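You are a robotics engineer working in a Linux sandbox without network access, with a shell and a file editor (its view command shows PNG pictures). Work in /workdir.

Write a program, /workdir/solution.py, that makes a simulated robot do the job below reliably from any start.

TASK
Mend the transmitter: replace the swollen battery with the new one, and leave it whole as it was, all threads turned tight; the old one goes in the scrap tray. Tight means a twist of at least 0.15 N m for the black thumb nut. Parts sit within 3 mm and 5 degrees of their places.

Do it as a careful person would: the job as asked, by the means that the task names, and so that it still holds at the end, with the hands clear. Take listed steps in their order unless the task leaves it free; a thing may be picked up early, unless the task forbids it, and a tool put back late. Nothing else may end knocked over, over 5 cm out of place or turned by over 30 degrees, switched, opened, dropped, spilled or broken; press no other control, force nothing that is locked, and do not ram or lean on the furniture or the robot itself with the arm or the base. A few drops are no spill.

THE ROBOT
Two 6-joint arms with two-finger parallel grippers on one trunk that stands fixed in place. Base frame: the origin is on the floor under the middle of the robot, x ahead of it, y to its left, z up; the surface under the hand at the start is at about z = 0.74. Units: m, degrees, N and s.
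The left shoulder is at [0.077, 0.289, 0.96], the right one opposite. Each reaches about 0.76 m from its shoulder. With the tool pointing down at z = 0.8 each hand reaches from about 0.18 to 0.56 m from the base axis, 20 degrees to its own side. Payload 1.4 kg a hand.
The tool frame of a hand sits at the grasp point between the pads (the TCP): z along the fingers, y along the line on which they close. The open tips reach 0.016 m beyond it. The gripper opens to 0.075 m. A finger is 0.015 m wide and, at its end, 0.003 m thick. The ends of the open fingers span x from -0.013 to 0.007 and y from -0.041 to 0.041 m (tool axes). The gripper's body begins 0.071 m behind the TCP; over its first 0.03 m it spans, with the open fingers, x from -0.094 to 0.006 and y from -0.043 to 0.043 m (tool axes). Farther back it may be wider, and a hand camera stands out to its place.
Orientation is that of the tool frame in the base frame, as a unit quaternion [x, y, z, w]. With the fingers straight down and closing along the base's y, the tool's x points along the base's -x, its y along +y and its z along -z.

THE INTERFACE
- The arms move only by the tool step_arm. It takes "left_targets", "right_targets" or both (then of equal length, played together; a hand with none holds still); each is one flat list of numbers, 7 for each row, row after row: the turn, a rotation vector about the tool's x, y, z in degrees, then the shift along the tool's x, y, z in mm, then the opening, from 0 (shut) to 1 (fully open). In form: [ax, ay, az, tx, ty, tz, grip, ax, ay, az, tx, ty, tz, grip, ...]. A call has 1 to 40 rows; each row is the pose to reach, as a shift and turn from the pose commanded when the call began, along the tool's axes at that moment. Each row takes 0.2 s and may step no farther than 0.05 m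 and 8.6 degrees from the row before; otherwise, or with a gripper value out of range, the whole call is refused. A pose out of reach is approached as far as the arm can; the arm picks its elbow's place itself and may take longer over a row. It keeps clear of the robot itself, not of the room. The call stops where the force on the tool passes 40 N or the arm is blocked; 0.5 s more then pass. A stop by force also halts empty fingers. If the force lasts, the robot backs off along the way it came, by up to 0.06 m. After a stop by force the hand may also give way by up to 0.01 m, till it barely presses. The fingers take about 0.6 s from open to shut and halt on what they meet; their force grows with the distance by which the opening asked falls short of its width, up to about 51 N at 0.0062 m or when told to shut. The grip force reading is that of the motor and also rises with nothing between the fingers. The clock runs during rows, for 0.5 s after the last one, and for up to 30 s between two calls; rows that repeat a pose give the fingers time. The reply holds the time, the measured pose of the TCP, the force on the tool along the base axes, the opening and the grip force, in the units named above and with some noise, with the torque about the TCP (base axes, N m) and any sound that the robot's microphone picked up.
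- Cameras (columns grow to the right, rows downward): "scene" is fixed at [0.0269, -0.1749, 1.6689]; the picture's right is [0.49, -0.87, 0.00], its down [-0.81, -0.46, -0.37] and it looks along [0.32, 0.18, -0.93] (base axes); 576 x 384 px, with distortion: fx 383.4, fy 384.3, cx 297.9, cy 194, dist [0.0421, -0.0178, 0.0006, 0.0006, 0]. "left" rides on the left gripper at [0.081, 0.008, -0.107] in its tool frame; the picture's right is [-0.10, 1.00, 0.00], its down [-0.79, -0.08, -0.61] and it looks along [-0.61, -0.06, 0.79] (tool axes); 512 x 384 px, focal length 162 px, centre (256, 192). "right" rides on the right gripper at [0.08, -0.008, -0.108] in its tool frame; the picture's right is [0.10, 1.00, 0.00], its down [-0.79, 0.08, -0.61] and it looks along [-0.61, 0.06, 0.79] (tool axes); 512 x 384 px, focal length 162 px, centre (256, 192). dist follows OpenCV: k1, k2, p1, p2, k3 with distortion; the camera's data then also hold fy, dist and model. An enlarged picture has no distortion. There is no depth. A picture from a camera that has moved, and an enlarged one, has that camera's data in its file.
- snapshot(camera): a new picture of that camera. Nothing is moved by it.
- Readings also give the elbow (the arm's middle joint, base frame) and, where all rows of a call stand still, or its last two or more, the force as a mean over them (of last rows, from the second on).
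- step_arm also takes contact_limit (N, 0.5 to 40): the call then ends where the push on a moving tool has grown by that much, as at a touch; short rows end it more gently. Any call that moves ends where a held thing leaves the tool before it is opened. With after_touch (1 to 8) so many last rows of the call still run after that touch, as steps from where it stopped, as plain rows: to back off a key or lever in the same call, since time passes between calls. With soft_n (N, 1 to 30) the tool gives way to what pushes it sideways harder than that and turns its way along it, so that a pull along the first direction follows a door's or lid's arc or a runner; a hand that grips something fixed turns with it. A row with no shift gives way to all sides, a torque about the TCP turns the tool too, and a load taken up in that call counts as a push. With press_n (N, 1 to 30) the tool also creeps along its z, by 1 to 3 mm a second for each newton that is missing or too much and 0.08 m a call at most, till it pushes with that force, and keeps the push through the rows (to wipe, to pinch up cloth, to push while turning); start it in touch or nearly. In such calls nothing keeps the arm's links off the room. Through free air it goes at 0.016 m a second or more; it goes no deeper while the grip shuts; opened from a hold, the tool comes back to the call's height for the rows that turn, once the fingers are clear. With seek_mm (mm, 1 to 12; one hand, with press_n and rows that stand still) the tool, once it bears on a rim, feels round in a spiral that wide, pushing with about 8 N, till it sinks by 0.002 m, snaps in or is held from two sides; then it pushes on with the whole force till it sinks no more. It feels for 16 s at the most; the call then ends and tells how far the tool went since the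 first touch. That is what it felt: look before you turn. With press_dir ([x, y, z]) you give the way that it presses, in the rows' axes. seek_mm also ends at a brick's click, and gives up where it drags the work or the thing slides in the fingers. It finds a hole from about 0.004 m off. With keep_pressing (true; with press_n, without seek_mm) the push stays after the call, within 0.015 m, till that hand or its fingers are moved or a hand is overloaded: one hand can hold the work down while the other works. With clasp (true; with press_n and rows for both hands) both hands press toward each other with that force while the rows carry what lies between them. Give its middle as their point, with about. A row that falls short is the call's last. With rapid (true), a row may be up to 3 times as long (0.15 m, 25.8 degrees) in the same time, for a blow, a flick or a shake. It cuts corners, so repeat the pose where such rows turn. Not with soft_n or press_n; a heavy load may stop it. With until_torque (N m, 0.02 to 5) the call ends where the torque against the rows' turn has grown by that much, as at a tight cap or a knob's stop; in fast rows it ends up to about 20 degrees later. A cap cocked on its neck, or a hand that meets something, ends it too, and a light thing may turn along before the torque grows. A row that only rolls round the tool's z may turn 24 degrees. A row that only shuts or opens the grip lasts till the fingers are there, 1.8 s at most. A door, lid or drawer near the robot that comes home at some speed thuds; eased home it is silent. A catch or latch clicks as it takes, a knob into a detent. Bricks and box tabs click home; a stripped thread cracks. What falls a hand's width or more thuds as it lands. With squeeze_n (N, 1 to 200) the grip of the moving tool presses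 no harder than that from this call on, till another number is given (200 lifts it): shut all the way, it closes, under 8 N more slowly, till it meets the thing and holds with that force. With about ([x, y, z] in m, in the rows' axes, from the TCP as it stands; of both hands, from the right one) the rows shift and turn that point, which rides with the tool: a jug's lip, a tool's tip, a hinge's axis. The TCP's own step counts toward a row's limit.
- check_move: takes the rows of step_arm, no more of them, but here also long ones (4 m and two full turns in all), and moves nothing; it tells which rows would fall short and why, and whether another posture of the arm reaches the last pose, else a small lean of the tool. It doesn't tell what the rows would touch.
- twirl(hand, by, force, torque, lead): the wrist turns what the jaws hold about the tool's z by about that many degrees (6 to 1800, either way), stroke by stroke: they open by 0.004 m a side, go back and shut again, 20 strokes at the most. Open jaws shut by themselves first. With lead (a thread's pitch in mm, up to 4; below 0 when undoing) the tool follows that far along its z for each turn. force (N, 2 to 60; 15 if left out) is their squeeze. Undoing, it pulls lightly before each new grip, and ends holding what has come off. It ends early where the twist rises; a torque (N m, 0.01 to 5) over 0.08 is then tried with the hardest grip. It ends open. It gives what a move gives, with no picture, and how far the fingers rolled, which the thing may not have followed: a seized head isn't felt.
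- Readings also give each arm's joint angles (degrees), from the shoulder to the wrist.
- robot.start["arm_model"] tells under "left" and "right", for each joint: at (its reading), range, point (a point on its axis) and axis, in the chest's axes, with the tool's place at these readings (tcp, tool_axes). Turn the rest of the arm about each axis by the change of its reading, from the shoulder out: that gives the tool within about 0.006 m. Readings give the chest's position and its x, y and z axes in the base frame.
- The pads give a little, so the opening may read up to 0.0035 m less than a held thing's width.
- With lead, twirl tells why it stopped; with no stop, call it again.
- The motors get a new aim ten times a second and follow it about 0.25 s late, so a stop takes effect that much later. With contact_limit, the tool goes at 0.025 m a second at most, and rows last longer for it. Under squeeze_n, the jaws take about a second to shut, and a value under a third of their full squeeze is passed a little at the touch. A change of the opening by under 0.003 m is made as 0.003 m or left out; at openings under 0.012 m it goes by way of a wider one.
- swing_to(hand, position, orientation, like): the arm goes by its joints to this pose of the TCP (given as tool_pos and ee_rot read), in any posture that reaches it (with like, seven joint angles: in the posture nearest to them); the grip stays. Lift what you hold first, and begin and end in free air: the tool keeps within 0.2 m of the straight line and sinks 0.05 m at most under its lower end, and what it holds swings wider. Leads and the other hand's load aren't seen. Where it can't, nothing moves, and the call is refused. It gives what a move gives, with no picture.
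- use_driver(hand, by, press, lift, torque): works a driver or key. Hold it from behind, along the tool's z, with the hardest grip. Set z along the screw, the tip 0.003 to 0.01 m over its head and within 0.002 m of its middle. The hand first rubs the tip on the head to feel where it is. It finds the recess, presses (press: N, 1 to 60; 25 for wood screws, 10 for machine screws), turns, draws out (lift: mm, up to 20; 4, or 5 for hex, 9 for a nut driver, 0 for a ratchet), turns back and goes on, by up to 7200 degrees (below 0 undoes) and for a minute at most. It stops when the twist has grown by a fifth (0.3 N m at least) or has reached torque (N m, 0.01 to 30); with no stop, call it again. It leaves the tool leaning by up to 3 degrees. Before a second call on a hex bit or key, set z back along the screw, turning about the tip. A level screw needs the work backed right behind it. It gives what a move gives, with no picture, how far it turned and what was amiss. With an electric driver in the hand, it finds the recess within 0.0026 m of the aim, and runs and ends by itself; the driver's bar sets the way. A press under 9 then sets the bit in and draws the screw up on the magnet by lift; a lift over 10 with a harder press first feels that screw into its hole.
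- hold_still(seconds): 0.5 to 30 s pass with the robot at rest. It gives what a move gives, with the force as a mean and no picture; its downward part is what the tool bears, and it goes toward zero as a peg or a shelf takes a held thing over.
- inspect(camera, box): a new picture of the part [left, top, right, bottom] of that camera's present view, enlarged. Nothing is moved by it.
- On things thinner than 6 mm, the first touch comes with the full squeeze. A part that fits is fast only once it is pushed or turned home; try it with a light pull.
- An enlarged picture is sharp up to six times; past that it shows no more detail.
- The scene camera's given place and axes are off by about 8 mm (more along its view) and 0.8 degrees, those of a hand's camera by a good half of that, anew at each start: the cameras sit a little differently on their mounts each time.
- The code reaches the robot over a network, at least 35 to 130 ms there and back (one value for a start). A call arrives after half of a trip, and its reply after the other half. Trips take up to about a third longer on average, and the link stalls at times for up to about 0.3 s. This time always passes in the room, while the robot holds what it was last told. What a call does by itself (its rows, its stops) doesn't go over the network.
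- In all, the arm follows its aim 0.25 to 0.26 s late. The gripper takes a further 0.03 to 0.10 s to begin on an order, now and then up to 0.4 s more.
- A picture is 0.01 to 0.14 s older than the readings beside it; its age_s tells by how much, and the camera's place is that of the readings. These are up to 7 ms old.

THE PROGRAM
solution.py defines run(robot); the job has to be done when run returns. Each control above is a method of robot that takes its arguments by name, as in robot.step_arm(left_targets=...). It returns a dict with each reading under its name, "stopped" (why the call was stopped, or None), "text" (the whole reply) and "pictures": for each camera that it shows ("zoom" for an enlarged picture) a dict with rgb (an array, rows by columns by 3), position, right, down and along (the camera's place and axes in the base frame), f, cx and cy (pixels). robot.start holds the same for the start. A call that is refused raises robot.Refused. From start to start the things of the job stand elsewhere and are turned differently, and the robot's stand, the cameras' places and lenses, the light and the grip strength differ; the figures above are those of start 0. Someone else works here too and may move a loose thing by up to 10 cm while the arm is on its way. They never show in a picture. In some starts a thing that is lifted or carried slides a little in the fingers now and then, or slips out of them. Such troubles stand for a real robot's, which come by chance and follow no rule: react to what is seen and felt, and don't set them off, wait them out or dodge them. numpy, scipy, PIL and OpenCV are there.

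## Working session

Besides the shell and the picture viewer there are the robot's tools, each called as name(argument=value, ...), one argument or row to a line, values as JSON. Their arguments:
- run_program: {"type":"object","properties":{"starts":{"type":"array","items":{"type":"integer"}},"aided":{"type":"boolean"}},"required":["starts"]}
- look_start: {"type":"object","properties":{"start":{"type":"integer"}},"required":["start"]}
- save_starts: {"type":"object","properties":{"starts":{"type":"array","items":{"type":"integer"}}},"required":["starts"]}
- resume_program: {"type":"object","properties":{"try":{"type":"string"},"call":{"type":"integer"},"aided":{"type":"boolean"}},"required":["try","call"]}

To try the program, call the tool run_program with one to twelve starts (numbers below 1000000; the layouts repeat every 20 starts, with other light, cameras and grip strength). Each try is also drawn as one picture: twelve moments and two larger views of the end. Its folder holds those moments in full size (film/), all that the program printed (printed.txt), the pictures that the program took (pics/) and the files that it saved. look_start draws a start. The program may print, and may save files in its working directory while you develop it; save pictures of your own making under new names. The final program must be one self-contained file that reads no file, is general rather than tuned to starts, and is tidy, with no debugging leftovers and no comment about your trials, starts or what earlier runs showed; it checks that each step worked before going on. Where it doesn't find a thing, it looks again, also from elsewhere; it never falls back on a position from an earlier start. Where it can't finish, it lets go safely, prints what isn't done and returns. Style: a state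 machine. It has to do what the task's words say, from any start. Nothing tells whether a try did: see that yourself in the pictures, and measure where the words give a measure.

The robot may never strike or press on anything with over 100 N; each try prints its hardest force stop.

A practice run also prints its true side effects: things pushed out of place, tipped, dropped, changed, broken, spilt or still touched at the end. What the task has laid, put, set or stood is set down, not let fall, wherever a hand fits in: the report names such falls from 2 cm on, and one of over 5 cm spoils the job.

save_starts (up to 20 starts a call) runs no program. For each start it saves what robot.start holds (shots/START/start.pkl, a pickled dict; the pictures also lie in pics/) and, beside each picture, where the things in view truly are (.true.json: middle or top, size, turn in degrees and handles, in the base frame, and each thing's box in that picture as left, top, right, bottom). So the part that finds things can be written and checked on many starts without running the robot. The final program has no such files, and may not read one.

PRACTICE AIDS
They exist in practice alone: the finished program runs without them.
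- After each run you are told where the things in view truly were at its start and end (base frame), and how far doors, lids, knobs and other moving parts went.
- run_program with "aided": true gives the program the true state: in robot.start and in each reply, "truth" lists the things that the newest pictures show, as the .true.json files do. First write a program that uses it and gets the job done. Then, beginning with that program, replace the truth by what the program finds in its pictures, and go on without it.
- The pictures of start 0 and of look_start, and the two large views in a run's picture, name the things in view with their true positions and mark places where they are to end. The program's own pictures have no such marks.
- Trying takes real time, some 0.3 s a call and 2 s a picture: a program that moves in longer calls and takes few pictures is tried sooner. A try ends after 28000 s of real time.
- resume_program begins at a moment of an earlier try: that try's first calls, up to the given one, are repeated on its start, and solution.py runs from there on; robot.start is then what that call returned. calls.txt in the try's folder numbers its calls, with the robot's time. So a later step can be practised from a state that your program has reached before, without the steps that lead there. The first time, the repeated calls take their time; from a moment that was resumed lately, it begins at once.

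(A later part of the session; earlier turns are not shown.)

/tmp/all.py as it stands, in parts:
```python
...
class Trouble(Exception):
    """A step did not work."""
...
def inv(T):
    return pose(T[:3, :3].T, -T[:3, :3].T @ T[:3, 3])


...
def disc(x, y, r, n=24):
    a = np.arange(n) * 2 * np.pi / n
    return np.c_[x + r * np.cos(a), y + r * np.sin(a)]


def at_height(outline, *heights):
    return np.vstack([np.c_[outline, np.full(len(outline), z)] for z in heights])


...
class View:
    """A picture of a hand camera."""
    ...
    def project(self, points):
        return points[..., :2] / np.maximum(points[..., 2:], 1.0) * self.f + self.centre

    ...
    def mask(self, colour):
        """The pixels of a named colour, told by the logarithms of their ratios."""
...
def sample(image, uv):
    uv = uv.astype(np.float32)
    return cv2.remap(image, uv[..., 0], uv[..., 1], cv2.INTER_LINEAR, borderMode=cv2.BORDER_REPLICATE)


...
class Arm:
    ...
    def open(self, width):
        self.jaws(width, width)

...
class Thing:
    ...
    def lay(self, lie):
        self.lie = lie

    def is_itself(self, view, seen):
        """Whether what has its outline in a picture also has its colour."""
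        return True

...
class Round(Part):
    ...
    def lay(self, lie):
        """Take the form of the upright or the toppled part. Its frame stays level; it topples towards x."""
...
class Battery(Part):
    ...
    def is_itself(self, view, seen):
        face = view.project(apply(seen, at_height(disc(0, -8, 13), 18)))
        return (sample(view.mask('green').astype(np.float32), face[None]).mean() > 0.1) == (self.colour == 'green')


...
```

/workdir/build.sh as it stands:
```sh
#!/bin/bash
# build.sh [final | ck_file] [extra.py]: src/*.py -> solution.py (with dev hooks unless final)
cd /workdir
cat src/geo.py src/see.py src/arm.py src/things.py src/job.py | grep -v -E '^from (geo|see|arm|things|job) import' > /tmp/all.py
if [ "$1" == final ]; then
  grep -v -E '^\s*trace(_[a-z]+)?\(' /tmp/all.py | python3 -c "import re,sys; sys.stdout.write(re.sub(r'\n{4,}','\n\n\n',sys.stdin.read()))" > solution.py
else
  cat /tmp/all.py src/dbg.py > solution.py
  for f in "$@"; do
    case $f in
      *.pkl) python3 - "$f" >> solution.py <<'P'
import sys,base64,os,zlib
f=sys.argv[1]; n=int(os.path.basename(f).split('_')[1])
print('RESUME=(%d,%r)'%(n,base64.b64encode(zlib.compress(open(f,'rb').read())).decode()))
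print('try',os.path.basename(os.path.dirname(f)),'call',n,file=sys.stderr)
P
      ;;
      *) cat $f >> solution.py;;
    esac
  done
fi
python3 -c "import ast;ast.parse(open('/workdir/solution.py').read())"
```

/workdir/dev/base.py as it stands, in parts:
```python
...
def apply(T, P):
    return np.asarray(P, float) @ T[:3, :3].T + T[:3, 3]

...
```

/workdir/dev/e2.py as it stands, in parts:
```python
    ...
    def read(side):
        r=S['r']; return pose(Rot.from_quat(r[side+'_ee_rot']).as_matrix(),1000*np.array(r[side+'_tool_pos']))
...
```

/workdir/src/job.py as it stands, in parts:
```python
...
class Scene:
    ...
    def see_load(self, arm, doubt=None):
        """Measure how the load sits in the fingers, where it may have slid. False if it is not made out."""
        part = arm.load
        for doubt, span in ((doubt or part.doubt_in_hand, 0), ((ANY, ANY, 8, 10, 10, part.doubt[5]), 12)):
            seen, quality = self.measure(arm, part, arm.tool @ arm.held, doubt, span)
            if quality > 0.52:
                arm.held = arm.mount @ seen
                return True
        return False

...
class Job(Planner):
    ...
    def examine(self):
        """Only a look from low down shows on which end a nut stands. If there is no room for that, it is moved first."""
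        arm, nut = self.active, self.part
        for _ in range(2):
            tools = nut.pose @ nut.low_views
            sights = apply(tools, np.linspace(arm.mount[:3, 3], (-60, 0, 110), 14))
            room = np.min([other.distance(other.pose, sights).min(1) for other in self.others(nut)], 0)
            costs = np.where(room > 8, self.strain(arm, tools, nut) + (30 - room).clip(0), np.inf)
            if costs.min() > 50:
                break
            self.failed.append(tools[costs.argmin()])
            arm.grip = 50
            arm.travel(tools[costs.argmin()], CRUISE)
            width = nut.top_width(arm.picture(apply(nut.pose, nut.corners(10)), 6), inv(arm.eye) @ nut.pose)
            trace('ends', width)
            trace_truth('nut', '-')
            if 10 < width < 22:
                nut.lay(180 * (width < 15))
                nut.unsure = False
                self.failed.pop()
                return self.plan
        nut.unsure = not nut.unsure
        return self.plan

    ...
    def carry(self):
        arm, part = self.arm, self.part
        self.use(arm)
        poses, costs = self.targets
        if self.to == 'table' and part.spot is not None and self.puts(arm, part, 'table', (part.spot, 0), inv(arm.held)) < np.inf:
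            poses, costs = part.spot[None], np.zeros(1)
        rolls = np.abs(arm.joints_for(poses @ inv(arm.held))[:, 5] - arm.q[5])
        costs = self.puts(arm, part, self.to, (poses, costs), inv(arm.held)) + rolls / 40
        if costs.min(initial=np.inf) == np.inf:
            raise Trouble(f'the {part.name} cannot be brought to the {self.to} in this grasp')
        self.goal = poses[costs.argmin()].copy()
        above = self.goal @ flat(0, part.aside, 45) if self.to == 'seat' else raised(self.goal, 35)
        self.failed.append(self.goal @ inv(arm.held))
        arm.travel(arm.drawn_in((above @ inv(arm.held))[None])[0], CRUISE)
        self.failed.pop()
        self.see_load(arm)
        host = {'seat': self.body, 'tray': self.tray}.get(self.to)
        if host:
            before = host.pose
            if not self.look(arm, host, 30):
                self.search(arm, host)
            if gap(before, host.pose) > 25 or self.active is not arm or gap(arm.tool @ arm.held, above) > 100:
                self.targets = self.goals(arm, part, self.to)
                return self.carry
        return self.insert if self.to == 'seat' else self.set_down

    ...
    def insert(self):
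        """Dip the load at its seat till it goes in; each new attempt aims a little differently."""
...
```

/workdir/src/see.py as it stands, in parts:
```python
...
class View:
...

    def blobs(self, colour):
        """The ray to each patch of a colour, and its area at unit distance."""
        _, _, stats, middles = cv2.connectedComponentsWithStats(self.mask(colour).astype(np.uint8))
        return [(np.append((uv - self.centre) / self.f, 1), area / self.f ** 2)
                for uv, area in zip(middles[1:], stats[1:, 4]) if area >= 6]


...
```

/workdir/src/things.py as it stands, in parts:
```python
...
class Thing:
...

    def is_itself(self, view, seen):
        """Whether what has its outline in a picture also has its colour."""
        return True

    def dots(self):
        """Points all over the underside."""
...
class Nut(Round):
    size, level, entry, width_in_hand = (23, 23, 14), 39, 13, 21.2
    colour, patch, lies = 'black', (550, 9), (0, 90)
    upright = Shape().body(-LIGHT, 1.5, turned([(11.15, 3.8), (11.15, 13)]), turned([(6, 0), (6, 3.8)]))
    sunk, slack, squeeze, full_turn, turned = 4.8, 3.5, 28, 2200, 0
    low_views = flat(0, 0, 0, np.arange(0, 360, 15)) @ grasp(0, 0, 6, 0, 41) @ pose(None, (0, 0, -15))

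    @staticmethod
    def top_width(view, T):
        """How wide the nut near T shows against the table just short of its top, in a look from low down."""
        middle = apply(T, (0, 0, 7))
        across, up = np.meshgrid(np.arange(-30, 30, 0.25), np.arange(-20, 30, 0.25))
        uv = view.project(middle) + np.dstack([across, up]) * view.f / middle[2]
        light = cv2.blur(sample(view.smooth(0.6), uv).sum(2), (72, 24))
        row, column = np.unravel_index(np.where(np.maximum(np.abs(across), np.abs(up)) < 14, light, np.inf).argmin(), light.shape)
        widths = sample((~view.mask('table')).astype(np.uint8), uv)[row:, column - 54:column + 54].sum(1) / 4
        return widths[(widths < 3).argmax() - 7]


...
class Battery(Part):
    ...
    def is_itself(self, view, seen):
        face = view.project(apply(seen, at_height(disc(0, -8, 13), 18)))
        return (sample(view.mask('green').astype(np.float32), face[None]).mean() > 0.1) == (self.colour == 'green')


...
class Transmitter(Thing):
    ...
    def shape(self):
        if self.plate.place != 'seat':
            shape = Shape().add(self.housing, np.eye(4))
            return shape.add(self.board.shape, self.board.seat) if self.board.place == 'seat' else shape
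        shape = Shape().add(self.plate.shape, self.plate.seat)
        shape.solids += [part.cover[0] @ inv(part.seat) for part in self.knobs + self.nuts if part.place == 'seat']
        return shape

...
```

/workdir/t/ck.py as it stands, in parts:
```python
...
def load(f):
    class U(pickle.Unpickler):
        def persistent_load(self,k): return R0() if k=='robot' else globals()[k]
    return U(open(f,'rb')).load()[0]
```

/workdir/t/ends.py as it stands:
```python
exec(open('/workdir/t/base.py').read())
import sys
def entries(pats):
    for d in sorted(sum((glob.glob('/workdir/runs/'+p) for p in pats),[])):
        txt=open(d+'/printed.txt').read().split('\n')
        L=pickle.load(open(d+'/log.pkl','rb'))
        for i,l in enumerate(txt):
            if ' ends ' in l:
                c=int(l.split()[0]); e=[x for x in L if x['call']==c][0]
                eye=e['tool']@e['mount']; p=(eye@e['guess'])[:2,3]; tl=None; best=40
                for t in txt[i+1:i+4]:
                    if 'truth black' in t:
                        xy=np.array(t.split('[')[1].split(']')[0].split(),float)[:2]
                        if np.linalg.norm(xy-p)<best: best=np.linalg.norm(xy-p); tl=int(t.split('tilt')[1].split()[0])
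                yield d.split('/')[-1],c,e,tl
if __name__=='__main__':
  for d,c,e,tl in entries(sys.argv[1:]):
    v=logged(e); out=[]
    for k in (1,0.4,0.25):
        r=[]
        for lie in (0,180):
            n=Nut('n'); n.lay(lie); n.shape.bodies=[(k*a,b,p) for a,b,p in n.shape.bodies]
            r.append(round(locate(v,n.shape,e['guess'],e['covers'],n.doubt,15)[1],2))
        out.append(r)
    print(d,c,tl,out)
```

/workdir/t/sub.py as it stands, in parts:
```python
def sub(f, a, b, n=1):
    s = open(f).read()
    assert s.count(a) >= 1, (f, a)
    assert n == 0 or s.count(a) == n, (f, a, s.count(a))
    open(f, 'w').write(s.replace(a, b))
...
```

```bash
cd /workdir && cat src/dbg.py t/sub.py x/ends.py x/stop5.py show.sh states.sh; ls runs/042_start15 | head -50; ls t
```

```text
import io, base64, traceback, pickle, time
np.set_printoptions(precision=1, suppress=True, linewidth=220)
RESUME = None; PAD = 1300
class Dev:
    robot = None; n = 0; truth = []; logs = []
def fmt(x):
    if isinstance(x, np.ndarray) and x.shape == (4, 4): return f'[{x[0,3]:.1f} {x[1,3]:.1f} {x[2,3]:.1f} y{yaw_of(x):.1f} t{min(tilt_of(x),180-tilt_of(x)):.1f}]'
    if isinstance(x, (float, np.floating)): return f'{x:.2f}'
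    return str(x)
def trace(*a):
    print(f'{Dev.robot.calls if Dev.robot else 0:4d}', *[fmt(x) for x in a])
def trace_move(a):
    r = a.reply
    print(f'{Dev.robot.calls:4d}     . {a.side[0]} t{r["time_s"]:.0f}', fmt(a.tool), 'F', np.array(r[a.side + '_ft_force']), 'Mz', r[a.side + '_wrist_torque'][2], f'w{a.width:.1f}', 'lead', np.array2string(a.aim - a.q, precision=2))
def overlay(view, shape, T, covers, text=''):
    k = 1 if view.size[0] > 600 else 1.5
    im = cv2.resize(view.rgb, None, fx=k, fy=k, interpolation=cv2.INTER_CUBIC)[..., ::-1].copy()
    seen = shape.seen_from(inv(T)[:3, 3])
    i, uv, n = edges_in(view, seen, T, covers)
    if len(i):
        off, st = match(view, uv, n, seen.contrasts[i], 3)
        for p, o, s in zip(uv, off, st):
            cv2.circle(im, tuple(np.round(((p + 0.5) * k - 0.5) * 8).astype(int)), 9, (0, 255, 0) if abs(o) < 1.3 and s > 3 else (0, 0, 255), -1, cv2.LINE_AA, 3)
    cv2.putText(im, text, (5, im.shape[0] - 8), 0, 0.7, (0, 255, 255), 2)
    return im
def trace_fit(arm, name, view, shape, guess, T, covers, quality):
    d = inv(guess) @ T
    trace('   fit', name, f'q={quality:.2f}', 'd', d[:3, 3], turn_of(d), 'at', arm.eye @ T, 'lean', turn_of(arm.lean), f'lift {arm.lift:.1f}')
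    tag = f'fit_{Dev.robot.calls:04d}_{name.replace(" ", "")}'
    cv2.imwrite(tag + '.jpg', overlay(view, shape, T, covers, f'{name} {quality:.2f}'))
    Dev.logs.append(dict(call=Dev.robot.calls, name=name, rgb=cv2.imencode('.png', view.rgb)[1], f=view.f, centre=view.centre, guess=guess, T=T, covers=covers, quality=quality, tool=arm.tool, mount=arm.mount))
def trace_truth(*names):
    H = [t for t in Dev.truth if t['name'] == 'transmitter housing']
    S = flat(*(1000 * np.array(H[0]['centre'][:2])), 740, H[0]['yaw']) @ flat(0, -37.5, 0) if H else None
    for t in Dev.truth:
        if 'centre' in t and any(n in t['name'] for n in names):
            c = 1000 * np.array(t['centre'])
            if H and len(names) == 1 and np.abs(apply(inv(S), c)[:2]).max() > 100: continue
            print('        truth', t['name'], c, 'yaw', t['yaw'], 'tilt', t['tilt'], *(('rel', apply(inv(S), c)) if H else ()))
class Proxy:
    def __init__(self, r): self.r = r; self.start = r.start; self.Refused = r.Refused; self.calls = 0; self.t = 0
    def __getattr__(self, name):
        f = getattr(self.r, name)
        def g(**k):
            self.calls += 1; out = f(**k); self.t = out.get('time_s', self.t)
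            if out.get('truth'): Dev.truth = out['truth']
            extra = [l for l in out['text'].split('\n') if l and not l.startswith(('left_', 'right_', 'chest', 'time', 'left joints', 'right joints', 'stops so'))]
            if extra and name not in ('snapshot', 'inspect'): print(f'{self.calls:4d}  ##', name, extra)
            return out
        return g
def trace_state(job, state):
    robot = Dev.robot
    print(f'{robot.calls:4d} == {state.__name__} t={robot.t:.0f} cpu={time.process_time():.0f}', getattr(job.part, 'name', ''), job.to)
    class P(pickle.Pickler):
        def persistent_id(self, o):
            if o is robot: return 'robot'
            if isinstance(o, type) and globals().get(o.__name__) is o: return o.__name__
    for a in job.arms: a.reply = {k: v for k, v in a.reply.items() if k not in ('pictures', 'truth')}
    with open(f'ck_{robot.calls:04d}_{state.__name__}.pkl', 'wb') as f: P(f).dump((job, state.__name__))
    if STOP and STOP(job, state.__name__): raise SystemExit
STOP = None
def run(robot):
    Dev.robot = p = Proxy(robot); Dev.truth = robot.start.get('truth') or []
    try:
        if RESUME:
            class U(pickle.Unpickler):
                def persistent_load(self, k): return p if k == 'robot' else globals()[k]
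            p.calls = RESUME[0]
            job, name = U(io.BytesIO(zlib.decompress(base64.b64decode(RESUME[1])))).load()
            job.run(getattr(job, START or name))
        else:
            job = Job(p); job.run(job.prepare)
    except SystemExit: print('STOPPED')
    except Exception: print(traceback.format_exc())
    finally:
        pickle.dump(Dev.logs, open('log.pkl', 'wb'))
        print(' ' * PAD)
import zlib
START = None
def trace_survey(job, views):
    for t in (job.body, job.tray, job.body.new): trace('FOUND', t.name, t.pose)
    pickle.dump([(a.side, a.true(read) @ a.mount, cv2.imencode('.png', v.rgb)[1], a.covers()) for a, read, v in views], open('survey.pkl', 'wb'))
    cv2.imwrite('map.png', draw_map(job))
def draw_map(job, k=4):
    top = job.top
    im = np.zeros(top.bare.shape + (3,), np.uint8) + 60
    im[top.to_edge > 0] = (150, 110, 80); im[top.bare] = (220, 160, 110); im[top.white] = (200, 200, 200); im[top.to_tall == 0] = (200, 100, 220)
    im = cv2.resize(im[::-1, ::-1].copy(), None, fx=k, fy=k, interpolation=cv2.INTER_NEAREST)
    px = lambda P: np.c_[(805 - P[:, 1]) * k / 10, (995 - P[:, 0]) * k / 10].round().astype(np.int32)
    for t in (job.body, job.tray, *job.body.parts):
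        for T, c in ((t.pose if t.place in ('loose', 'tray') else None, (0, 0, 0)), (t.spot, (0, 255, 255))):
            if T is not None: cv2.polylines(im, [px(apply(T, t.corners()[:4]))], True, c)
    return im
def trace_map(job): cv2.imwrite(f'map_{Dev.robot.calls:04d}.png', draw_map(job))
def trace_look(job):
    if Dev.truth:
        job.arm.picture(); trace_truth(job.part.name.split()[0] if 'batt' in job.part.name else job.part.name[-5:])
def trace_error(e):
    if not isinstance(e, Trouble): print(traceback.format_exc())
def sub(f, a, b, n=1):
    s = open(f).read()
    assert s.count(a) >= 1, (f, a)
    assert n == 0 or s.count(a) == n, (f, a, s.count(a))
    open(f, 'w').write(s.replace(a, b))
G, S, A, J, T, D = ('/workdir/src/%s.py' % n for n in ('geo', 'see', 'arm', 'job', 'things', 'dbg'))
PAD = 2500
_to_do, _examine, _find = Job.to_do, Job.examine, Job.find
def to_do(self):
    b = self.body; n = b.nuts[0]
    if n.place == 'seat' and n.fast: return [(k, 'table') for k in b.knobs + [n] if k.place == 'seat']
    if n.lie or n.unsure: return [(n, 'table')]
    self.flips = getattr(self, 'flips', 0)
    if self.flips >= 2: return [(n, 'seat')] * (n.place != 'seat')
    if sys._getframe(1).f_code.co_name == 'plan': n.lay(180); self.wrong = True; self.flips += 1; trace('INJECT flip')
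    return [(n, 'table')]
import sys
def find(self):
    nxt = _find(self); n = self.part
    trace('LIE', n.lie); trace_truth('nut', '-')
    if n.lie == 90 and getattr(self, 'wrong', False):
        F = flat(0, 0, 0, 180)
        n.grasps = [(F @ g, c) for g, c in n.grasps]; n.righting = F @ n.righting @ F; trace('INJECT wrong way')
    if n.lie == 0: self.wrong = False
    return nxt
Job.to_do, Job.find = to_do, find
STOP = lambda job, name: job.troubles >= 6 or job.errands > 25
STOP = lambda job, name: job.troubles >= 5 or job.errands > 30
#!/bin/bash
# show.sh run_dir from to [width]: compact log
awk -v a=$2 -v b=$3 '{ if ($1 ~ /^[0-9]+$/) n=$1; if (n>=a && n<=b) print }' /workdir/runs/$1/printed.txt | sed -E 's/ +/ /g; s/ lead \[.*//; s/ lean \[.*//; s/\[ /[/g' | cut -c1-${4:-130}
#!/bin/bash
# states.sh run_prefix: errands and troubles
for d in /workdir/runs/$1*; do echo "--- $(basename $d)"; grep -E "== (approach|slide|report|finish)|^[A-Za-z_ ]+: |Error|##" $d/printed.txt | grep -v -E "heard: (pop|snap)'\]|twist|torque" | sed -E 's/ cpu=[0-9]+//; s/== approach //; s/ +/ /g; s/(stick|thumb|face|screen|key) //; s/ battery//' | cut -c1-${2:-110} | awk '/^ ?[0-9]+ t=/{printf "%s;", $0; next} {print "\n   " $0}'; echo; done
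calls.txt
ck_0000_prepare.pkl
ck_0026_approach.pkl
ck_0026_arrange.pkl
ck_0026_lay_out.pkl
ck_0026_plan.pkl
ck_0028_pry.pkl
ck_0039_lift.pkl
ck_0042_carry.pkl
ck_0044_set_down.pkl
ck_0049_release.pkl
ck_0052_approach.pkl
ck_0052_plan.pkl
ck_0054_pry.pkl
ck_0063_lift.pkl
ck_0066_carry.pkl
ck_0068_set_down.pkl
ck_0074_release.pkl
ck_0077_approach.pkl
ck_0077_plan.pkl
ck_0080_unscrew.pkl
ck_0090_unscrew.pkl
ck_0095_unscrew.pkl
ck_0100_unscrew.pkl
ck_0105_unscrew.pkl
ck_0110_unscrew.pkl
ck_0115_unscrew.pkl
ck_0120_unscrew.pkl
ck_0125_unscrew.pkl
ck_0130_unscrew.pkl
ck_0137_lift.pkl
ck_0139_carry.pkl
ck_0141_set_down.pkl
ck_0148_release.pkl
ck_0151_approach.pkl
ck_0151_plan.pkl
ck_0154_pick.pkl
ck_0165_lift.pkl
ck_0167_carry.pkl
ck_0170_set_down.pkl
ck_0179_release.pkl
ck_0181_find.pkl
ck_0186_approach.pkl
ck_0186_plan.pkl
ck_0188_pick.pkl
ck_0199_lift.pkl
ck_0201_carry.pkl
ck_0203_set_down.pkl
ck_0211_release.pkl
ck_0213_find.pkl
base.py
ck.py
cover.py
ends.py
prystat.py
sub.py
t1.py
t10.py
t11.py
t12.py
t13.py
t14.py
t2.py
t20.py
t21.py
t22.py
t23.py
t24.py
t3.py
t4.py
t6.py
t7.py
t8.py
t9.py
x_survey.py
```

```bash
cd /workdir && grep -n -E "INJECT|cannot|==" runs/042_start92/printed.txt | sed -n 18,60p | cut -c1-140; grep -n -E "INJECT|cannot|== (approach|pick|find|examine)|ends|LIE" runs/042_start15/printed.txt | cut -c1-120 | head -50
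```

```text
98:  73 == plan t=90 cpu=16 stick knob table
100:  73 == approach t=90 cpu=16 thumb nut table
104:  76 == unscrew t=96 cpu=16 thumb nut table
115:  86 == unscrew t=111 cpu=16 thumb nut table
122:  91 == unscrew t=120 cpu=17 thumb nut table
129:  96 == unscrew t=130 cpu=17 thumb nut table
143: 108 == unscrew t=150 cpu=17 thumb nut table
150: 113 == unscrew t=160 cpu=17 thumb nut table
157: 118 == unscrew t=169 cpu=18 thumb nut table
164: 123 == unscrew t=179 cpu=18 thumb nut table
171: 128 == unscrew t=188 cpu=18 thumb nut table
185: 140 == unscrew t=208 cpu=18 thumb nut table
195: 147 == lift t=218 cpu=19 thumb nut table
198: 149 == carry t=219 cpu=19 thumb nut table
201: 151 == set_down t=224 cpu=19 thumb nut table
207: 155 == release t=228 cpu=19 thumb nut table
211: 158 == plan t=230 cpu=19 thumb nut table
212: 158 INJECT flip
214: 158 == approach t=230 cpu=19 thumb nut table
218: 161 == pick t=235 cpu=21 thumb nut table
234: 176 == lift t=248 cpu=22 thumb nut table
238: 179 == carry t=251 cpu=23 thumb nut table
239:carry: the thumb nut cannot be brought to the table in this grasp
240: 179 == recover t=251 cpu=23 thumb nut table
242: 180 == carry t=254 cpu=23 thumb nut table
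243:carry: the thumb nut cannot be brought to the table in this grasp
244: 180 == recover t=254 cpu=23 thumb nut table
246: 181 == carry t=255 cpu=23 thumb nut table
247:carry: the thumb nut cannot be brought to the table in this grasp
248: 181 == recover t=255 cpu=23 thumb nut table
250: 182 == carry t=256 cpu=23 thumb nut table
251:carry: the thumb nut cannot be brought to the table in this grasp
252: 182 == recover t=256 cpu=23 thumb nut table
254: 183 == carry t=256 cpu=23 thumb nut table
255:carry: the thumb nut cannot be brought to the table in this grasp
256: 183 == recover t=256 cpu=23 thumb nut table
258: 184 == carry t=257 cpu=23 thumb nut table
259:carry: the thumb nut cannot be brought to the table in this grasp
260: 184 == recover t=257 cpu=23 thumb nut table
30:  26 == approach t=42 cpu=11 stick knob table
66:  52 == approach t=69 cpu=12 stick knob table
101:  77 == approach t=97 cpu=14 thumb nut table
202: 151 INJECT flip
204: 151 == approach t=221 cpu=17 thumb nut table
208: 154 == pick t=229 cpu=18 thumb nut table
241: 181 == find t=258 cpu=20 thumb nut table
253: 186 LIE 90
256: 186 INJECT wrong way
259: 186 == approach t=268 cpu=26 thumb nut table
262: 188 == pick t=276 cpu=26 thumb nut table
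293: 213 == find t=302 cpu=27 thumb nut table
302: 218 LIE 0
305: 218 == examine t=312 cpu=32 thumb nut table
307: 220 ends 12.50
312: 220 == approach t=316 cpu=32 thumb nut table
315: 222 == pick t=322 cpu=33 thumb nut table
342: 243 == find t=346 cpu=34 thumb nut table
356: 248 LIE 90
361: 248 == approach t=357 cpu=41 thumb nut table
364: 250 == pick t=365 cpu=42 thumb nut table
394: 274 == find t=392 cpu=43 thumb nut table
398: 279 LIE 0
401: 279 == examine t=396 cpu=43 thumb nut table
403: 281 ends 19.25
407: 281 INJECT flip
409: 281 == approach t=400 cpu=43 thumb nut table
415: 284 == approach t=406 cpu=45 thumb nut table
419: 287 == pick t=411 cpu=46 thumb nut table
451: 313 == find t=441 cpu=49 thumb nut table
455: 318 LIE 0
458: 318 == examine t=447 cpu=49 thumb nut table
460: 320 ends 3.75
464: 322 ends 10.75
469: 322 == approach t=454 cpu=49 thumb nut table
481: 327 == approach t=462 cpu=56 thumb nut table
495: 333 == approach t=473 cpu=63 thumb nut seat
498: 335 == pick t=487 cpu=64 thumb nut seat
```

```bash
cd /workdir && ./show.sh 042_start92 158 180 150; echo; ./show.sh 042_start15 281 290 150; ls runs/042_start92/fit_01[67]*
```

```text
 158 fit thumb nut q=0.97 d [-0.4 -0. 0.9] [-0. 0. -0.] at [498.1 41.0 741.5 y-150.3 t0.4]
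 158 == plan t=230 cpu=19 thumb nut table
 158 INJECT flip
 158 plan thumb nut table 20.56 left [9.5 -0.0 16.6 y-0.0 t42.0] table
 158 == approach t=230 cpu=19 thumb nut table
 159 . l t235 [461.3 32.7 784.7 y-166.1 t41.3] F [-1.4 2.2 1.5] Mz -0.01 w37.6
 160 fit thumb nut q=0.54 d [-9.1 3.7 -0.5] [0. 0. -0.] at [507.8 39.7 740.9 y-165.3 t0.3]
 161 fit thumb nut q=0.69 d [3.1 1.7 6.9] [0.6 0.2 0. ] at [495.5 38.6 748.4 y-165.3 t0.4]
 161 == pick t=235 cpu=21 thumb nut table
 162 . l t237 [473.3 35.0 777.8 y-165.3 t41.6] F [-0.8 -0.2 1.2] Mz 0.01 w37.6
 163 fit thumb nut q=0.66 d [-0.4 -1.8 0.9] [0.1 0. -0. ] at [495.5 40.5 749.3 y-165.3 t0.5]
 164 fit thumb nut q=0.67 d [0.2 -2.2 1.3] [0.3 0. -3. ] at [494.8 40.7 749.7 y-168.3 t0.7]
 165 . l t239 [472.3 38.1 778.5 y-167.8 t42.0] F [0.7 -0.8 0. ] Mz 0.01 w37.6
 166 . l t240 [472.4 38.1 778.7 y-167.8 t42.0] F [1. -1.3 -1.2] Mz 0.05 w37.6
 167 . l t241 [473.9 37.1 779.6 y-168.0 t42.0] F [0.6 -0.8 -0.1] Mz 0.05 w37.6
 168 . l t243 [483.9 40.0 765.7 y-167.7 t41.7] F [-2.9 1.5 1.6] Mz 0.05 w37.6
 169 . l t244 [486.3 38.5 766.0 y-167.5 t41.9] F [-1.3 1.2 2.2] Mz 0.03 w37.6
 170 . l t244 [489.2 36.1 766.7 y-166.7 t42.6] F [0.9 -0.9 1.2] Mz -0.01 w37.6
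 171 . l t245 [489.1 36.4 762.4 y-167.1 t42.7] F [0.4 -0.8 0.3] Mz 0.0 w37.6
 172 . l t246 [489.4 36.4 761.2 y-166.9 t42.7] F [-2.7 0.4 3. ] Mz 0.02 w37.6
 173 . l t247 [489.3 36.4 760.9 y-167.0 t42.7] F [-4.2 2. 5.4] Mz -0.01 w37.6
 174 . l t248 [490.6 34.6 761.6 y-166.7 t43.0] F [-1.2 1.1 1.6] Mz -0.03 w21.9
 175 fit thumb nut q=0.33 d [-1.6 2.8 0. ] [-0. 0. 3.] at [502.5 33.5 745.3 y-165.5 t2.2]
 176 fit thumb nut q=0.44 d [3.8 3.4 1.1] [0.2 0.5 -0. ] at [497.3 32.0 746.3 y-168.4 t2.6]
 176 == lift t=248 cpu=22 thumb nut table
 177 . l t251 [489.7 36.1 779.5 y-166.9 t42.7] F [-0.4 0.9 -1. ] Mz 0.02 w21.9
 178 fit thumb nut q=0.45 d [-0. 0. 0.4] [0. 0. 0.] at [499.3 37.6 763.4 y-168.4 t1.7]
 179 fit thumb nut q=0.63 d [21. -2.6 8.5] [1.2 -4.4 0. ] at [478.1 36.2 771.2 y-168.6 t4.7]
 179 == carry t=251 cpu=23 thumb nut table
carry: the thumb nut cannot be brought to the table in this grasp
 179 == recover t=251 cpu=23 thumb nut table
 180 . l t254 [487.9 38.5 840.8 y-167.3 t42.3] F [-1.1 0.6 -1.1] Mz 0.0 w21.7
 180 == carry t=254 cpu=23 thumb nut table
carry: the thumb nut cannot be brought to the table in this grasp
 180 == recover t=254 cpu=23 thumb nut table

 281 ends 19.25
 truth black thumb nut [440. 342. 747.] yaw -8.0 tilt 0 rel [-295. 99.8 7. ]
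 truth black thumb nut [313. -20. 786.] yaw -88.0 tilt 0 rel [62.3 -39.7 46. ]
 281 == plan t=400 cpu=43 thumb nut table
 281 INJECT flip
 281 plan thumb nut table 22.66 left [9.5 -0.0 16.6 y-0.0 t42.0] table
 281 == approach t=400 cpu=43 thumb nut table
 282 . l t406 [419.8 373.3 780.3 y119.4 t42.0] F [0. -0.3 1.1] Mz 0.01 w40.0
 283 fit thumb nut q=0.63 d [-7.3 -0.3 -4.1] [0. -0. 3.] at [441.1 335.7 730.0 y123.0 t0.0]
 284 fit thumb nut q=0.74 d [-49.1 10.6 1.9] [0.1 -0.1 0. ] at [452.5 294.1 736.1 y120.0 t0.1]
 284 == plan t=406 cpu=44 thumb nut table
 284 plan thumb nut table 22.66 left [9.5 -0.0 16.6 y-0.0 t42.0] table
 284 == approach t=406 cpu=45 thumb nut table
 285 . l t411 [435.2 325.4 782.1 y120.0 t42.1] F [0.4 1.3 1. ] Mz 0.0 w40.0
 286 fit thumb nut q=0.67 d [-3.2 2.9 3.1] [0.3 0.1 -0. ] at [451.7 289.9 739.2 y120.0 t0.3]
 287 fit thumb nut q=0.70 d [-3.4 2.8 3.1] [0.4 0.1 -3. ] at [451.8 289.7 739.1 y117.0 t0.5]
 287 == pick t=411 cpu=46 thumb nut table
 288 . l t413 [440.1 309.6 767.9 y117.7 t42.2] F [-1.5 -0.3 0.9] Mz 0.04 w40.0
 289 fit thumb nut q=0.66 d [-2.3 0.6 -0.4] [0.2 -0.1 3. ] at [452.3 287.4 738.7 y120.0 t0.7]
 290 fit thumb nut q=0.67 d [-1.7 0.6 -0.2] [0.1 0. 0. ] at [452.1 287.9 738.9 y117.0 t0.6]
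runs/042_start92/fit_0160_thumbnut.jpg
runs/042_start92/fit_0161_thumbnut.jpg
runs/042_start92/fit_0163_thumbnut.jpg
runs/042_start92/fit_0164_thumbnut.jpg
runs/042_start92/fit_0175_thumbnut.jpg
runs/042_start92/fit_0176_thumbnut.jpg
runs/042_start92/fit_0178_thumbnut.jpg
runs/042_start92/fit_0179_thumbnut.jpg
```

```bash
cd /workdir && ls runs/*/log.pkl | wc -l && cat t/base.py | head -30 && cat > t/blue.py <<'E'
import sys, glob, pickle
sys.path.insert(0, '/workdir/src')
import builtins
from things import *
rows = []
for f in sorted(glob.glob('/workdir/runs/0[34]*/log.pkl')):
    try: L = pickle.load(open(f, 'rb'))
    except Exception as e: continue
    for r in L:
        if r['name'] not in ('thumb nut', 'stick knob') or r['quality'] < 0.6: continue
        v = View.__new__(View); v.rgb = cv2.imdecode(r['rgb'], 1); v.f = r['f']; v.centre = r['centre']; v.blurs = {}; v.size = np.array(v.rgb.shape[1::-1])
        P = apply(r['T'], at_height(disc(0, 0, 5), 9, 13))
        uv = v.project(P)
        inhand = np.linalg.norm((r['mount'] @ r['T'])[:3, 3] - (0, 0, 16)) < 12
        rows.append((f.split('/')[-2], r['call'], r['name'], r['quality'], inhand, sample(v.mask('blue').astype(np.float32), uv[None]).mean(), sample(v.mask('black').astype(np.float32), uv[None]).mean()))
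pickle.dump(rows, open('/tmp/blue.pkl', 'wb'))
for name in ('thumb nut', 'stick knob'):
    b = np.array([r[5] for r in rows if r[2] == name and not r[4]])
    print(name, len(b), np.percentile(b, [0, 1, 5, 50, 95, 99, 100]).round(2))
for r in rows:
    if not r[4] and ((r[2] == 'thumb nut' and r[5] > 0.15) or (r[2] == 'stick knob' and r[5] < 0.6)): print(r[0], r[1], r[2], round(r[3], 2), round(float(r[5]), 2), round(float(r[6]), 2))
E
time python3 t/blue.py
```

```text
124
import sys; sys.path.insert(0,'/workdir/src')
import builtins
src=''.join(l for f in ('geo','see','arm','things','job','dbg') if __import__('os').path.exists(f'/workdir/src/{f}.py') for l in open(f'/workdir/src/{f}.py') if not l.startswith(('from geo ','from see ','from arm ','from things ')))
exec(compile(src,'all','exec'))
def sheet(ims,cols,w,path='/workdir/m.png'):
    ims=[cv2.resize(i,(w,w*3//4),interpolation=cv2.INTER_AREA) for i in ims]
    while len(ims)%cols: ims.append(ims[0]*0)
    cv2.imwrite(path,np.vstack([np.hstack(ims[i:i+cols]) for i in range(0,len(ims),cols)]))
def logged(e):
    v=View.__new__(View); v.rgb=cv2.imdecode(e['rgb'],1); v.f=e['f']; v.centre=e['centre']; v.size=np.array(v.rgb.shape[1::-1]); v.blurs={}
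    return v
import json,glob
def things(k):
    out={}
    for f in sorted(glob.glob(f'/workdir/shots/{k%20}/pics/*.true.json')):
        d=json.load(open(f)); d=d if isinstance(d,list) else d.get('things',d)
        for t in d: out.setdefault(t['name'],t)
    return out
def true_pose(k,name):
    d=things(k).get(name)
    return d and flat(d['centre'][0]*1000,d['centre'][1]*1000,740,d['yaw'])
thumb nut 985 [0.   0.   0.   0.   0.07 0.21 1.  ]
stick knob 199 [0.   0.32 0.85 1.   1.   1.   1.  ]
030_start8 839 stick knob 1.0 0.31 0.16
030_start8 840 stick knob 1.0 0.32 0.45
036_start113 808 stick knob 1.0 0.0 0.88
039_start113 581 thumb nut 0.65 0.22 1.0
040_start113 581 thumb nut 0.67 0.21 1.0
040_start113 581 thumb nut 0.65 0.17 1.0
041_start45 264 thumb nut 0.95 0.25 1.0
041_start45 282 thumb nut 0.97 0.16 1.0
041_start45 291 thumb nut 0.95 0.15 1.0
041_start45 300 thumb nut 0.96 0.21 1.0
042_start15 284 thumb nut 0.74 1.0 0.0
042_start15 286 thumb nut 0.67 1.0 0.0
042_start15 287 thumb nut 0.7 1.0 0.0
042_start15 289 thumb nut 0.66 0.94 0.0
042_start15 290 thumb nut 0.67 0.94 0.0
042_start15 304 thumb nut 0.61 0.96 0.45
042_start37 239 thumb nut 0.61 0.23 1.0
042_start68 340 thumb nut 0.65 0.16 1.0
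042_start68 340 thumb nut 0.63 0.17 1.0
real	1m22.577s
user	0m54.376s
sys	0m2.855s
```

```bash
cd /workdir && python3 - <<'E'
import cv2, numpy as np
fs=['runs/030_start8/fit_0839_stickknob.jpg','runs/030_start8/fit_0840_stickknob.jpg','runs/036_start113/fit_0808_stickknob.jpg']
cv2.imwrite('m.png', np.hstack([cv2.resize(cv2.imread(f),(400,300)) for f in fs]))
E
./show.sh 036_start113 806 809; ./show.sh 030_start8 838 841
```

```text
 806 fit stick knob q=0.47 d [36.2 -22.2 30.4] [-0. 0. 0.] at [338.3 224.4 770.4 y0.0 t0.1]
 806 fit stick knob q=0.91 d [15. -8.1 13.2] [-0. 0.1 0. ] at [354.5 215.7 781.2 y0.0 t0.1]
 806 fit stick knob q=0.30 d [-0.7 4.7 2.6] [0. -0. 6.7] at [301.4 251.4 742.6 y6.7 t0.0]
 806 fit stick knob q=0.30 d [22.2 -13. 18.6] [-0. -0. -78.5] at [324.3 233.7 758.6 y-78.5 t0.0]
 806 fit stick knob q=0.36 d [24.1 -12.1 15.7] [-0. 0.1 43. ] at [363.6 211.7 783.7 y43.0 t0.1]
 806 fit stick knob q=0.48 d [9.2 -4.5 4.7] [0. 0.1 -24.7] at [348.7 219.2 772.7 y-24.7 t0.1]
 806 fit stick knob q=0.24 d [27.7 -17.7 24.2] [0. -0. -0.] at [329.8 229.0 764.2 y-0.0 t0.0]
 806 fit stick knob q=0.40 d [15.8 -8.7 12.9] [-0. 0. 0.] at [355.3 215.1 780.9 y0.0 t0.0]
 807 fit stick knob q=0.02 d [36. 38.2 -0.5] [-0. -0. 3.] at [557.2 238.5 739.5 y3.0 t0.0]
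 807 fit stick knob q=0.22 d [42.5 -22.8 17.4] [0.1 0. 0. ] at [562.1 162.8 785.4 y0.0 t0.1]
 807 fit stick knob q=0.18 d [-45.2 -5.1 15.8] [0.2 -0.2 92.6] at [476.0 195.2 755.8 y92.6 t0.3]
 807 fit stick knob q=0.08 d [-36.2 21. 18.2] [-0. -0. -32.6] at [485.0 221.3 758.2 y-32.6 t0.0]
 807 fit stick knob q=0.26 d [-48.4 3.5 1.3] [0.3 -0.3 87.3] at [471.2 189.1 769.3 y87.3 t0.4]
 807 fit stick knob q=0.20 d [43.9 -20.9 0.5] [-0. -0. -161.6] at [563.5 164.7 768.5 y-161.6 t0.0]
 807 fit stick knob q=0.17 d [-43.1 -18.2 17. ] [-0. -0. 0.] at [478.1 182.1 757.0 y0.0 t0.0]
 807 fit stick knob q=0.17 d [-34.1 21.9 17.9] [0. -0. 0.] at [485.5 207.6 785.9 y0.0 t0.0]
 808 fit stick knob q=1.00 d [-45. 65.4 -0.3] [0.3 -0.6 -0. ] at [476.2 265.7 739.7 y-0.0 t0.6]
 808 == plan t=927 cpu=70 stick knob seat
 808 plan stick knob seat 12.56 left [-0.0 -0.0 16.0 y-90.0 t0.0] seat
 808 == approach t=927 cpu=70 stick knob seat
 809 . l t949 [474.7 267.4 798.1 y-89.9 t0.9] F [0.5 -0.4 1.2] Mz 0.01 w38.4
 838 . l t962 [302.3 328.9 799.4 y120.2 t0.6] F [0.2 -0.8 0.8] Mz 0.0 w37.8
 839 fit stick knob q=1.00 d [32.7 -30. -0.3] [-0. -0. -3.] at [293.6 285.0 741.0 y-63.2 t0.4]
 840 fit stick knob q=1.00 d [33.2 -30. -0.9] [-0. -0.1 0. ] at [293.8 284.5 740.4 y-60.2 t0.3]
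```

View /workdir/m.png

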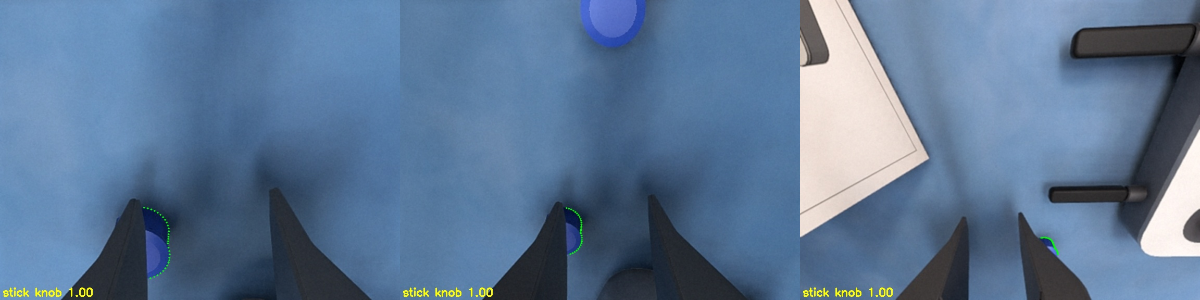

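```bash
cd /workdir && python3 - <<'E'
exec(open('t/sub.py').read())
sub(T, """    @staticmethod
    def top_width(view, T):""", """    def is_itself(self, view, seen):
        return view.share('blue', apply(seen, at_height(disc(0, 0, 5), 9, 13))) < 0.6

    @staticmethod
    def top_width(view, T):""")
sub(T, """        face = view.project(apply(seen, at_height(disc(0, -8, 13), 18)))
        return (sample(view.mask('green').astype(np.float32), face[None]).mean() > 0.1) == (self.colour == 'green')
""", """        return (view.share('green', apply(seen, at_height(disc(0, -8, 13), 18))) > 0.1) == (self.colour == 'green')
""")
sub(S, """    def blobs(self, colour):""", """    def share(self, colour, points):
        \"\"\"The share of the points that show a colour.\"\"\"
        return sample(self.mask(colour).astype(np.float32), self.project(points)[None]).mean()

    def blobs(self, colour):""")
sub(J, """            if quality > 0.52:
                arm.held = arm.mount @ seen""", """            if quality > 0.52 and np.linalg.norm((arm.mount @ seen - arm.held)[:3, 3]) < 0.6 * part.size[0]:
                arm.held = arm.mount @ seen""")
sub(J, """        if costs.min(initial=np.inf) == np.inf:
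            raise Trouble(f'the {part.name} cannot be brought""", """        if costs.min(initial=np.inf) == np.inf:
            if self.to == 'table':    # the grasp as it was planned does reach the table
                arm.held = inv(self.grip)
            raise Trouble(f'the {part.name} cannot be brought""")
sub(J, """            if 10 < width < 22:
                nut.lay(180 * (width < 15))""", """            if 11 < width < 14.5 or 16 < width < 22:
                nut.lay(180 * (width < 15))""")
E
grep -h " ends " runs/04*/printed.txt | awk '{print $3}' | sort -n | tr '\n' ' '; cat x/inject.py | head -40
```

```text
[0.0, [0.0, [0.0, [0.3915815983745325, [0.49837225589328815, [0.5828072998301537, [0.6715629566805063, [0.6746769332700817, [0.7041306249717718, [0.7544423571989539, [0.7618023538399288, [0.7645259900208772, [0.7927365374656568, [0.7944956664725127, [0.808780028384018, [0.8095827115860331, [0.8139443216138194, [0.8191487941935188, [0.8260474921360613, [0.8264150161505944, [0.8420915110820919, [0.8524447016892853, [0.8536402815265545, [0.8684517693629434, [0.8739644009901522, [0.8816935452652647, [0.9107531877615509, [0.918607264380987, [0.9224240074758546, [0.9872242701264243, 0.61 0.66 0.68 0.73 0.73 0.77 0.78 0.79 0.79 0.79 0.80 0.81 0.82 0.82 0.82 0.82 0.83 0.83 0.84 0.84 0.87 0.88 0.89 0.90 0.91 0.91 0.93 0.93 0.93 0.94 0.94 0.94 0.97 0.97 0.98 0.98 0.98 0.98 0.99 1.00 1.00 1.00 1.00 3.75 10.75 12.00 12.00 12.00 12.00 12.50 13.00 13.00 18.00 18.00 18.00 18.50 18.75 19.25 19.75 20.00 import random
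class Inj:
    p_drop = 0.3; p_move = 0.3; rng = None; drops = 0; most = 99
def _rng(arm):
    if Inj.rng is None: Inj.rng = random.Random(str(arm.robot.start['text']) + str(arm.robot.calls))
    return Inj.rng
_travel, _play, _approach = Arm.travel, Arm.play, Job.approach
def travel(self, goal, height):
    self.drop = self.load is not None and Inj.drops < Inj.most and not self.load.lie and _rng(self).random() < (Inj.p_drop.get(self.load.name, 0) if isinstance(Inj.p_drop, dict) else Inj.p_drop)
    _travel(self, goal, height)
def play(self, aims, **options):
    if getattr(self, 'drop', False):
        self.drop = False; Inj.drops += 1
        k = _rng(self).randrange(0, max(1, len(aims) - 2)); aims = aims[:k + 3]
        trace('INJECT drop', self.load.name, k)
        self.send(aims, [0] * k + [self.width + 6] * (len(aims) - k))
        self.send([self.aim] * 4, [0] * 4)
        self.picture(); trace_truth(self.load.name.split()[-1], '-')
        raise Trouble(f'the {self.load.name} has left the fingers')
    _play(self, aims, **options)
def approach(self):
    part, r = self.part, _rng(self.arm)
    if part.place == 'loose' and not part.lie and not self.inside(part.pose) and not getattr(part, 'shifted', 0) and r.random() < Inj.p_move:
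        for _ in range(30):
            T = pose(None, turn([0, 0, r.uniform(0, 360)])[:, 0] * r.uniform(60, 100)) @ part.pose @ flat(0, 0, 0, r.uniform(-30, 30) * (len(part.yaws) > 1))
            if self.strain(self.arm, T @ self.grip, part) < np.inf and self.crowding(part, T) < np.inf:
                trace('INJECT move', part.name, part.pose, T); part.pose = T; part.shifted = 1
                break
    return _approach(self)
Arm.travel, Arm.play, Job.approach = travel, play, approach
STOP = lambda job, name: job.troubles >= 4 + Inj.drops or job.errands > 50
```

```bash
cd /workdir && cp -r src bak/src_043 && ./build.sh x/stop5.py
```

```text
(no output)
```

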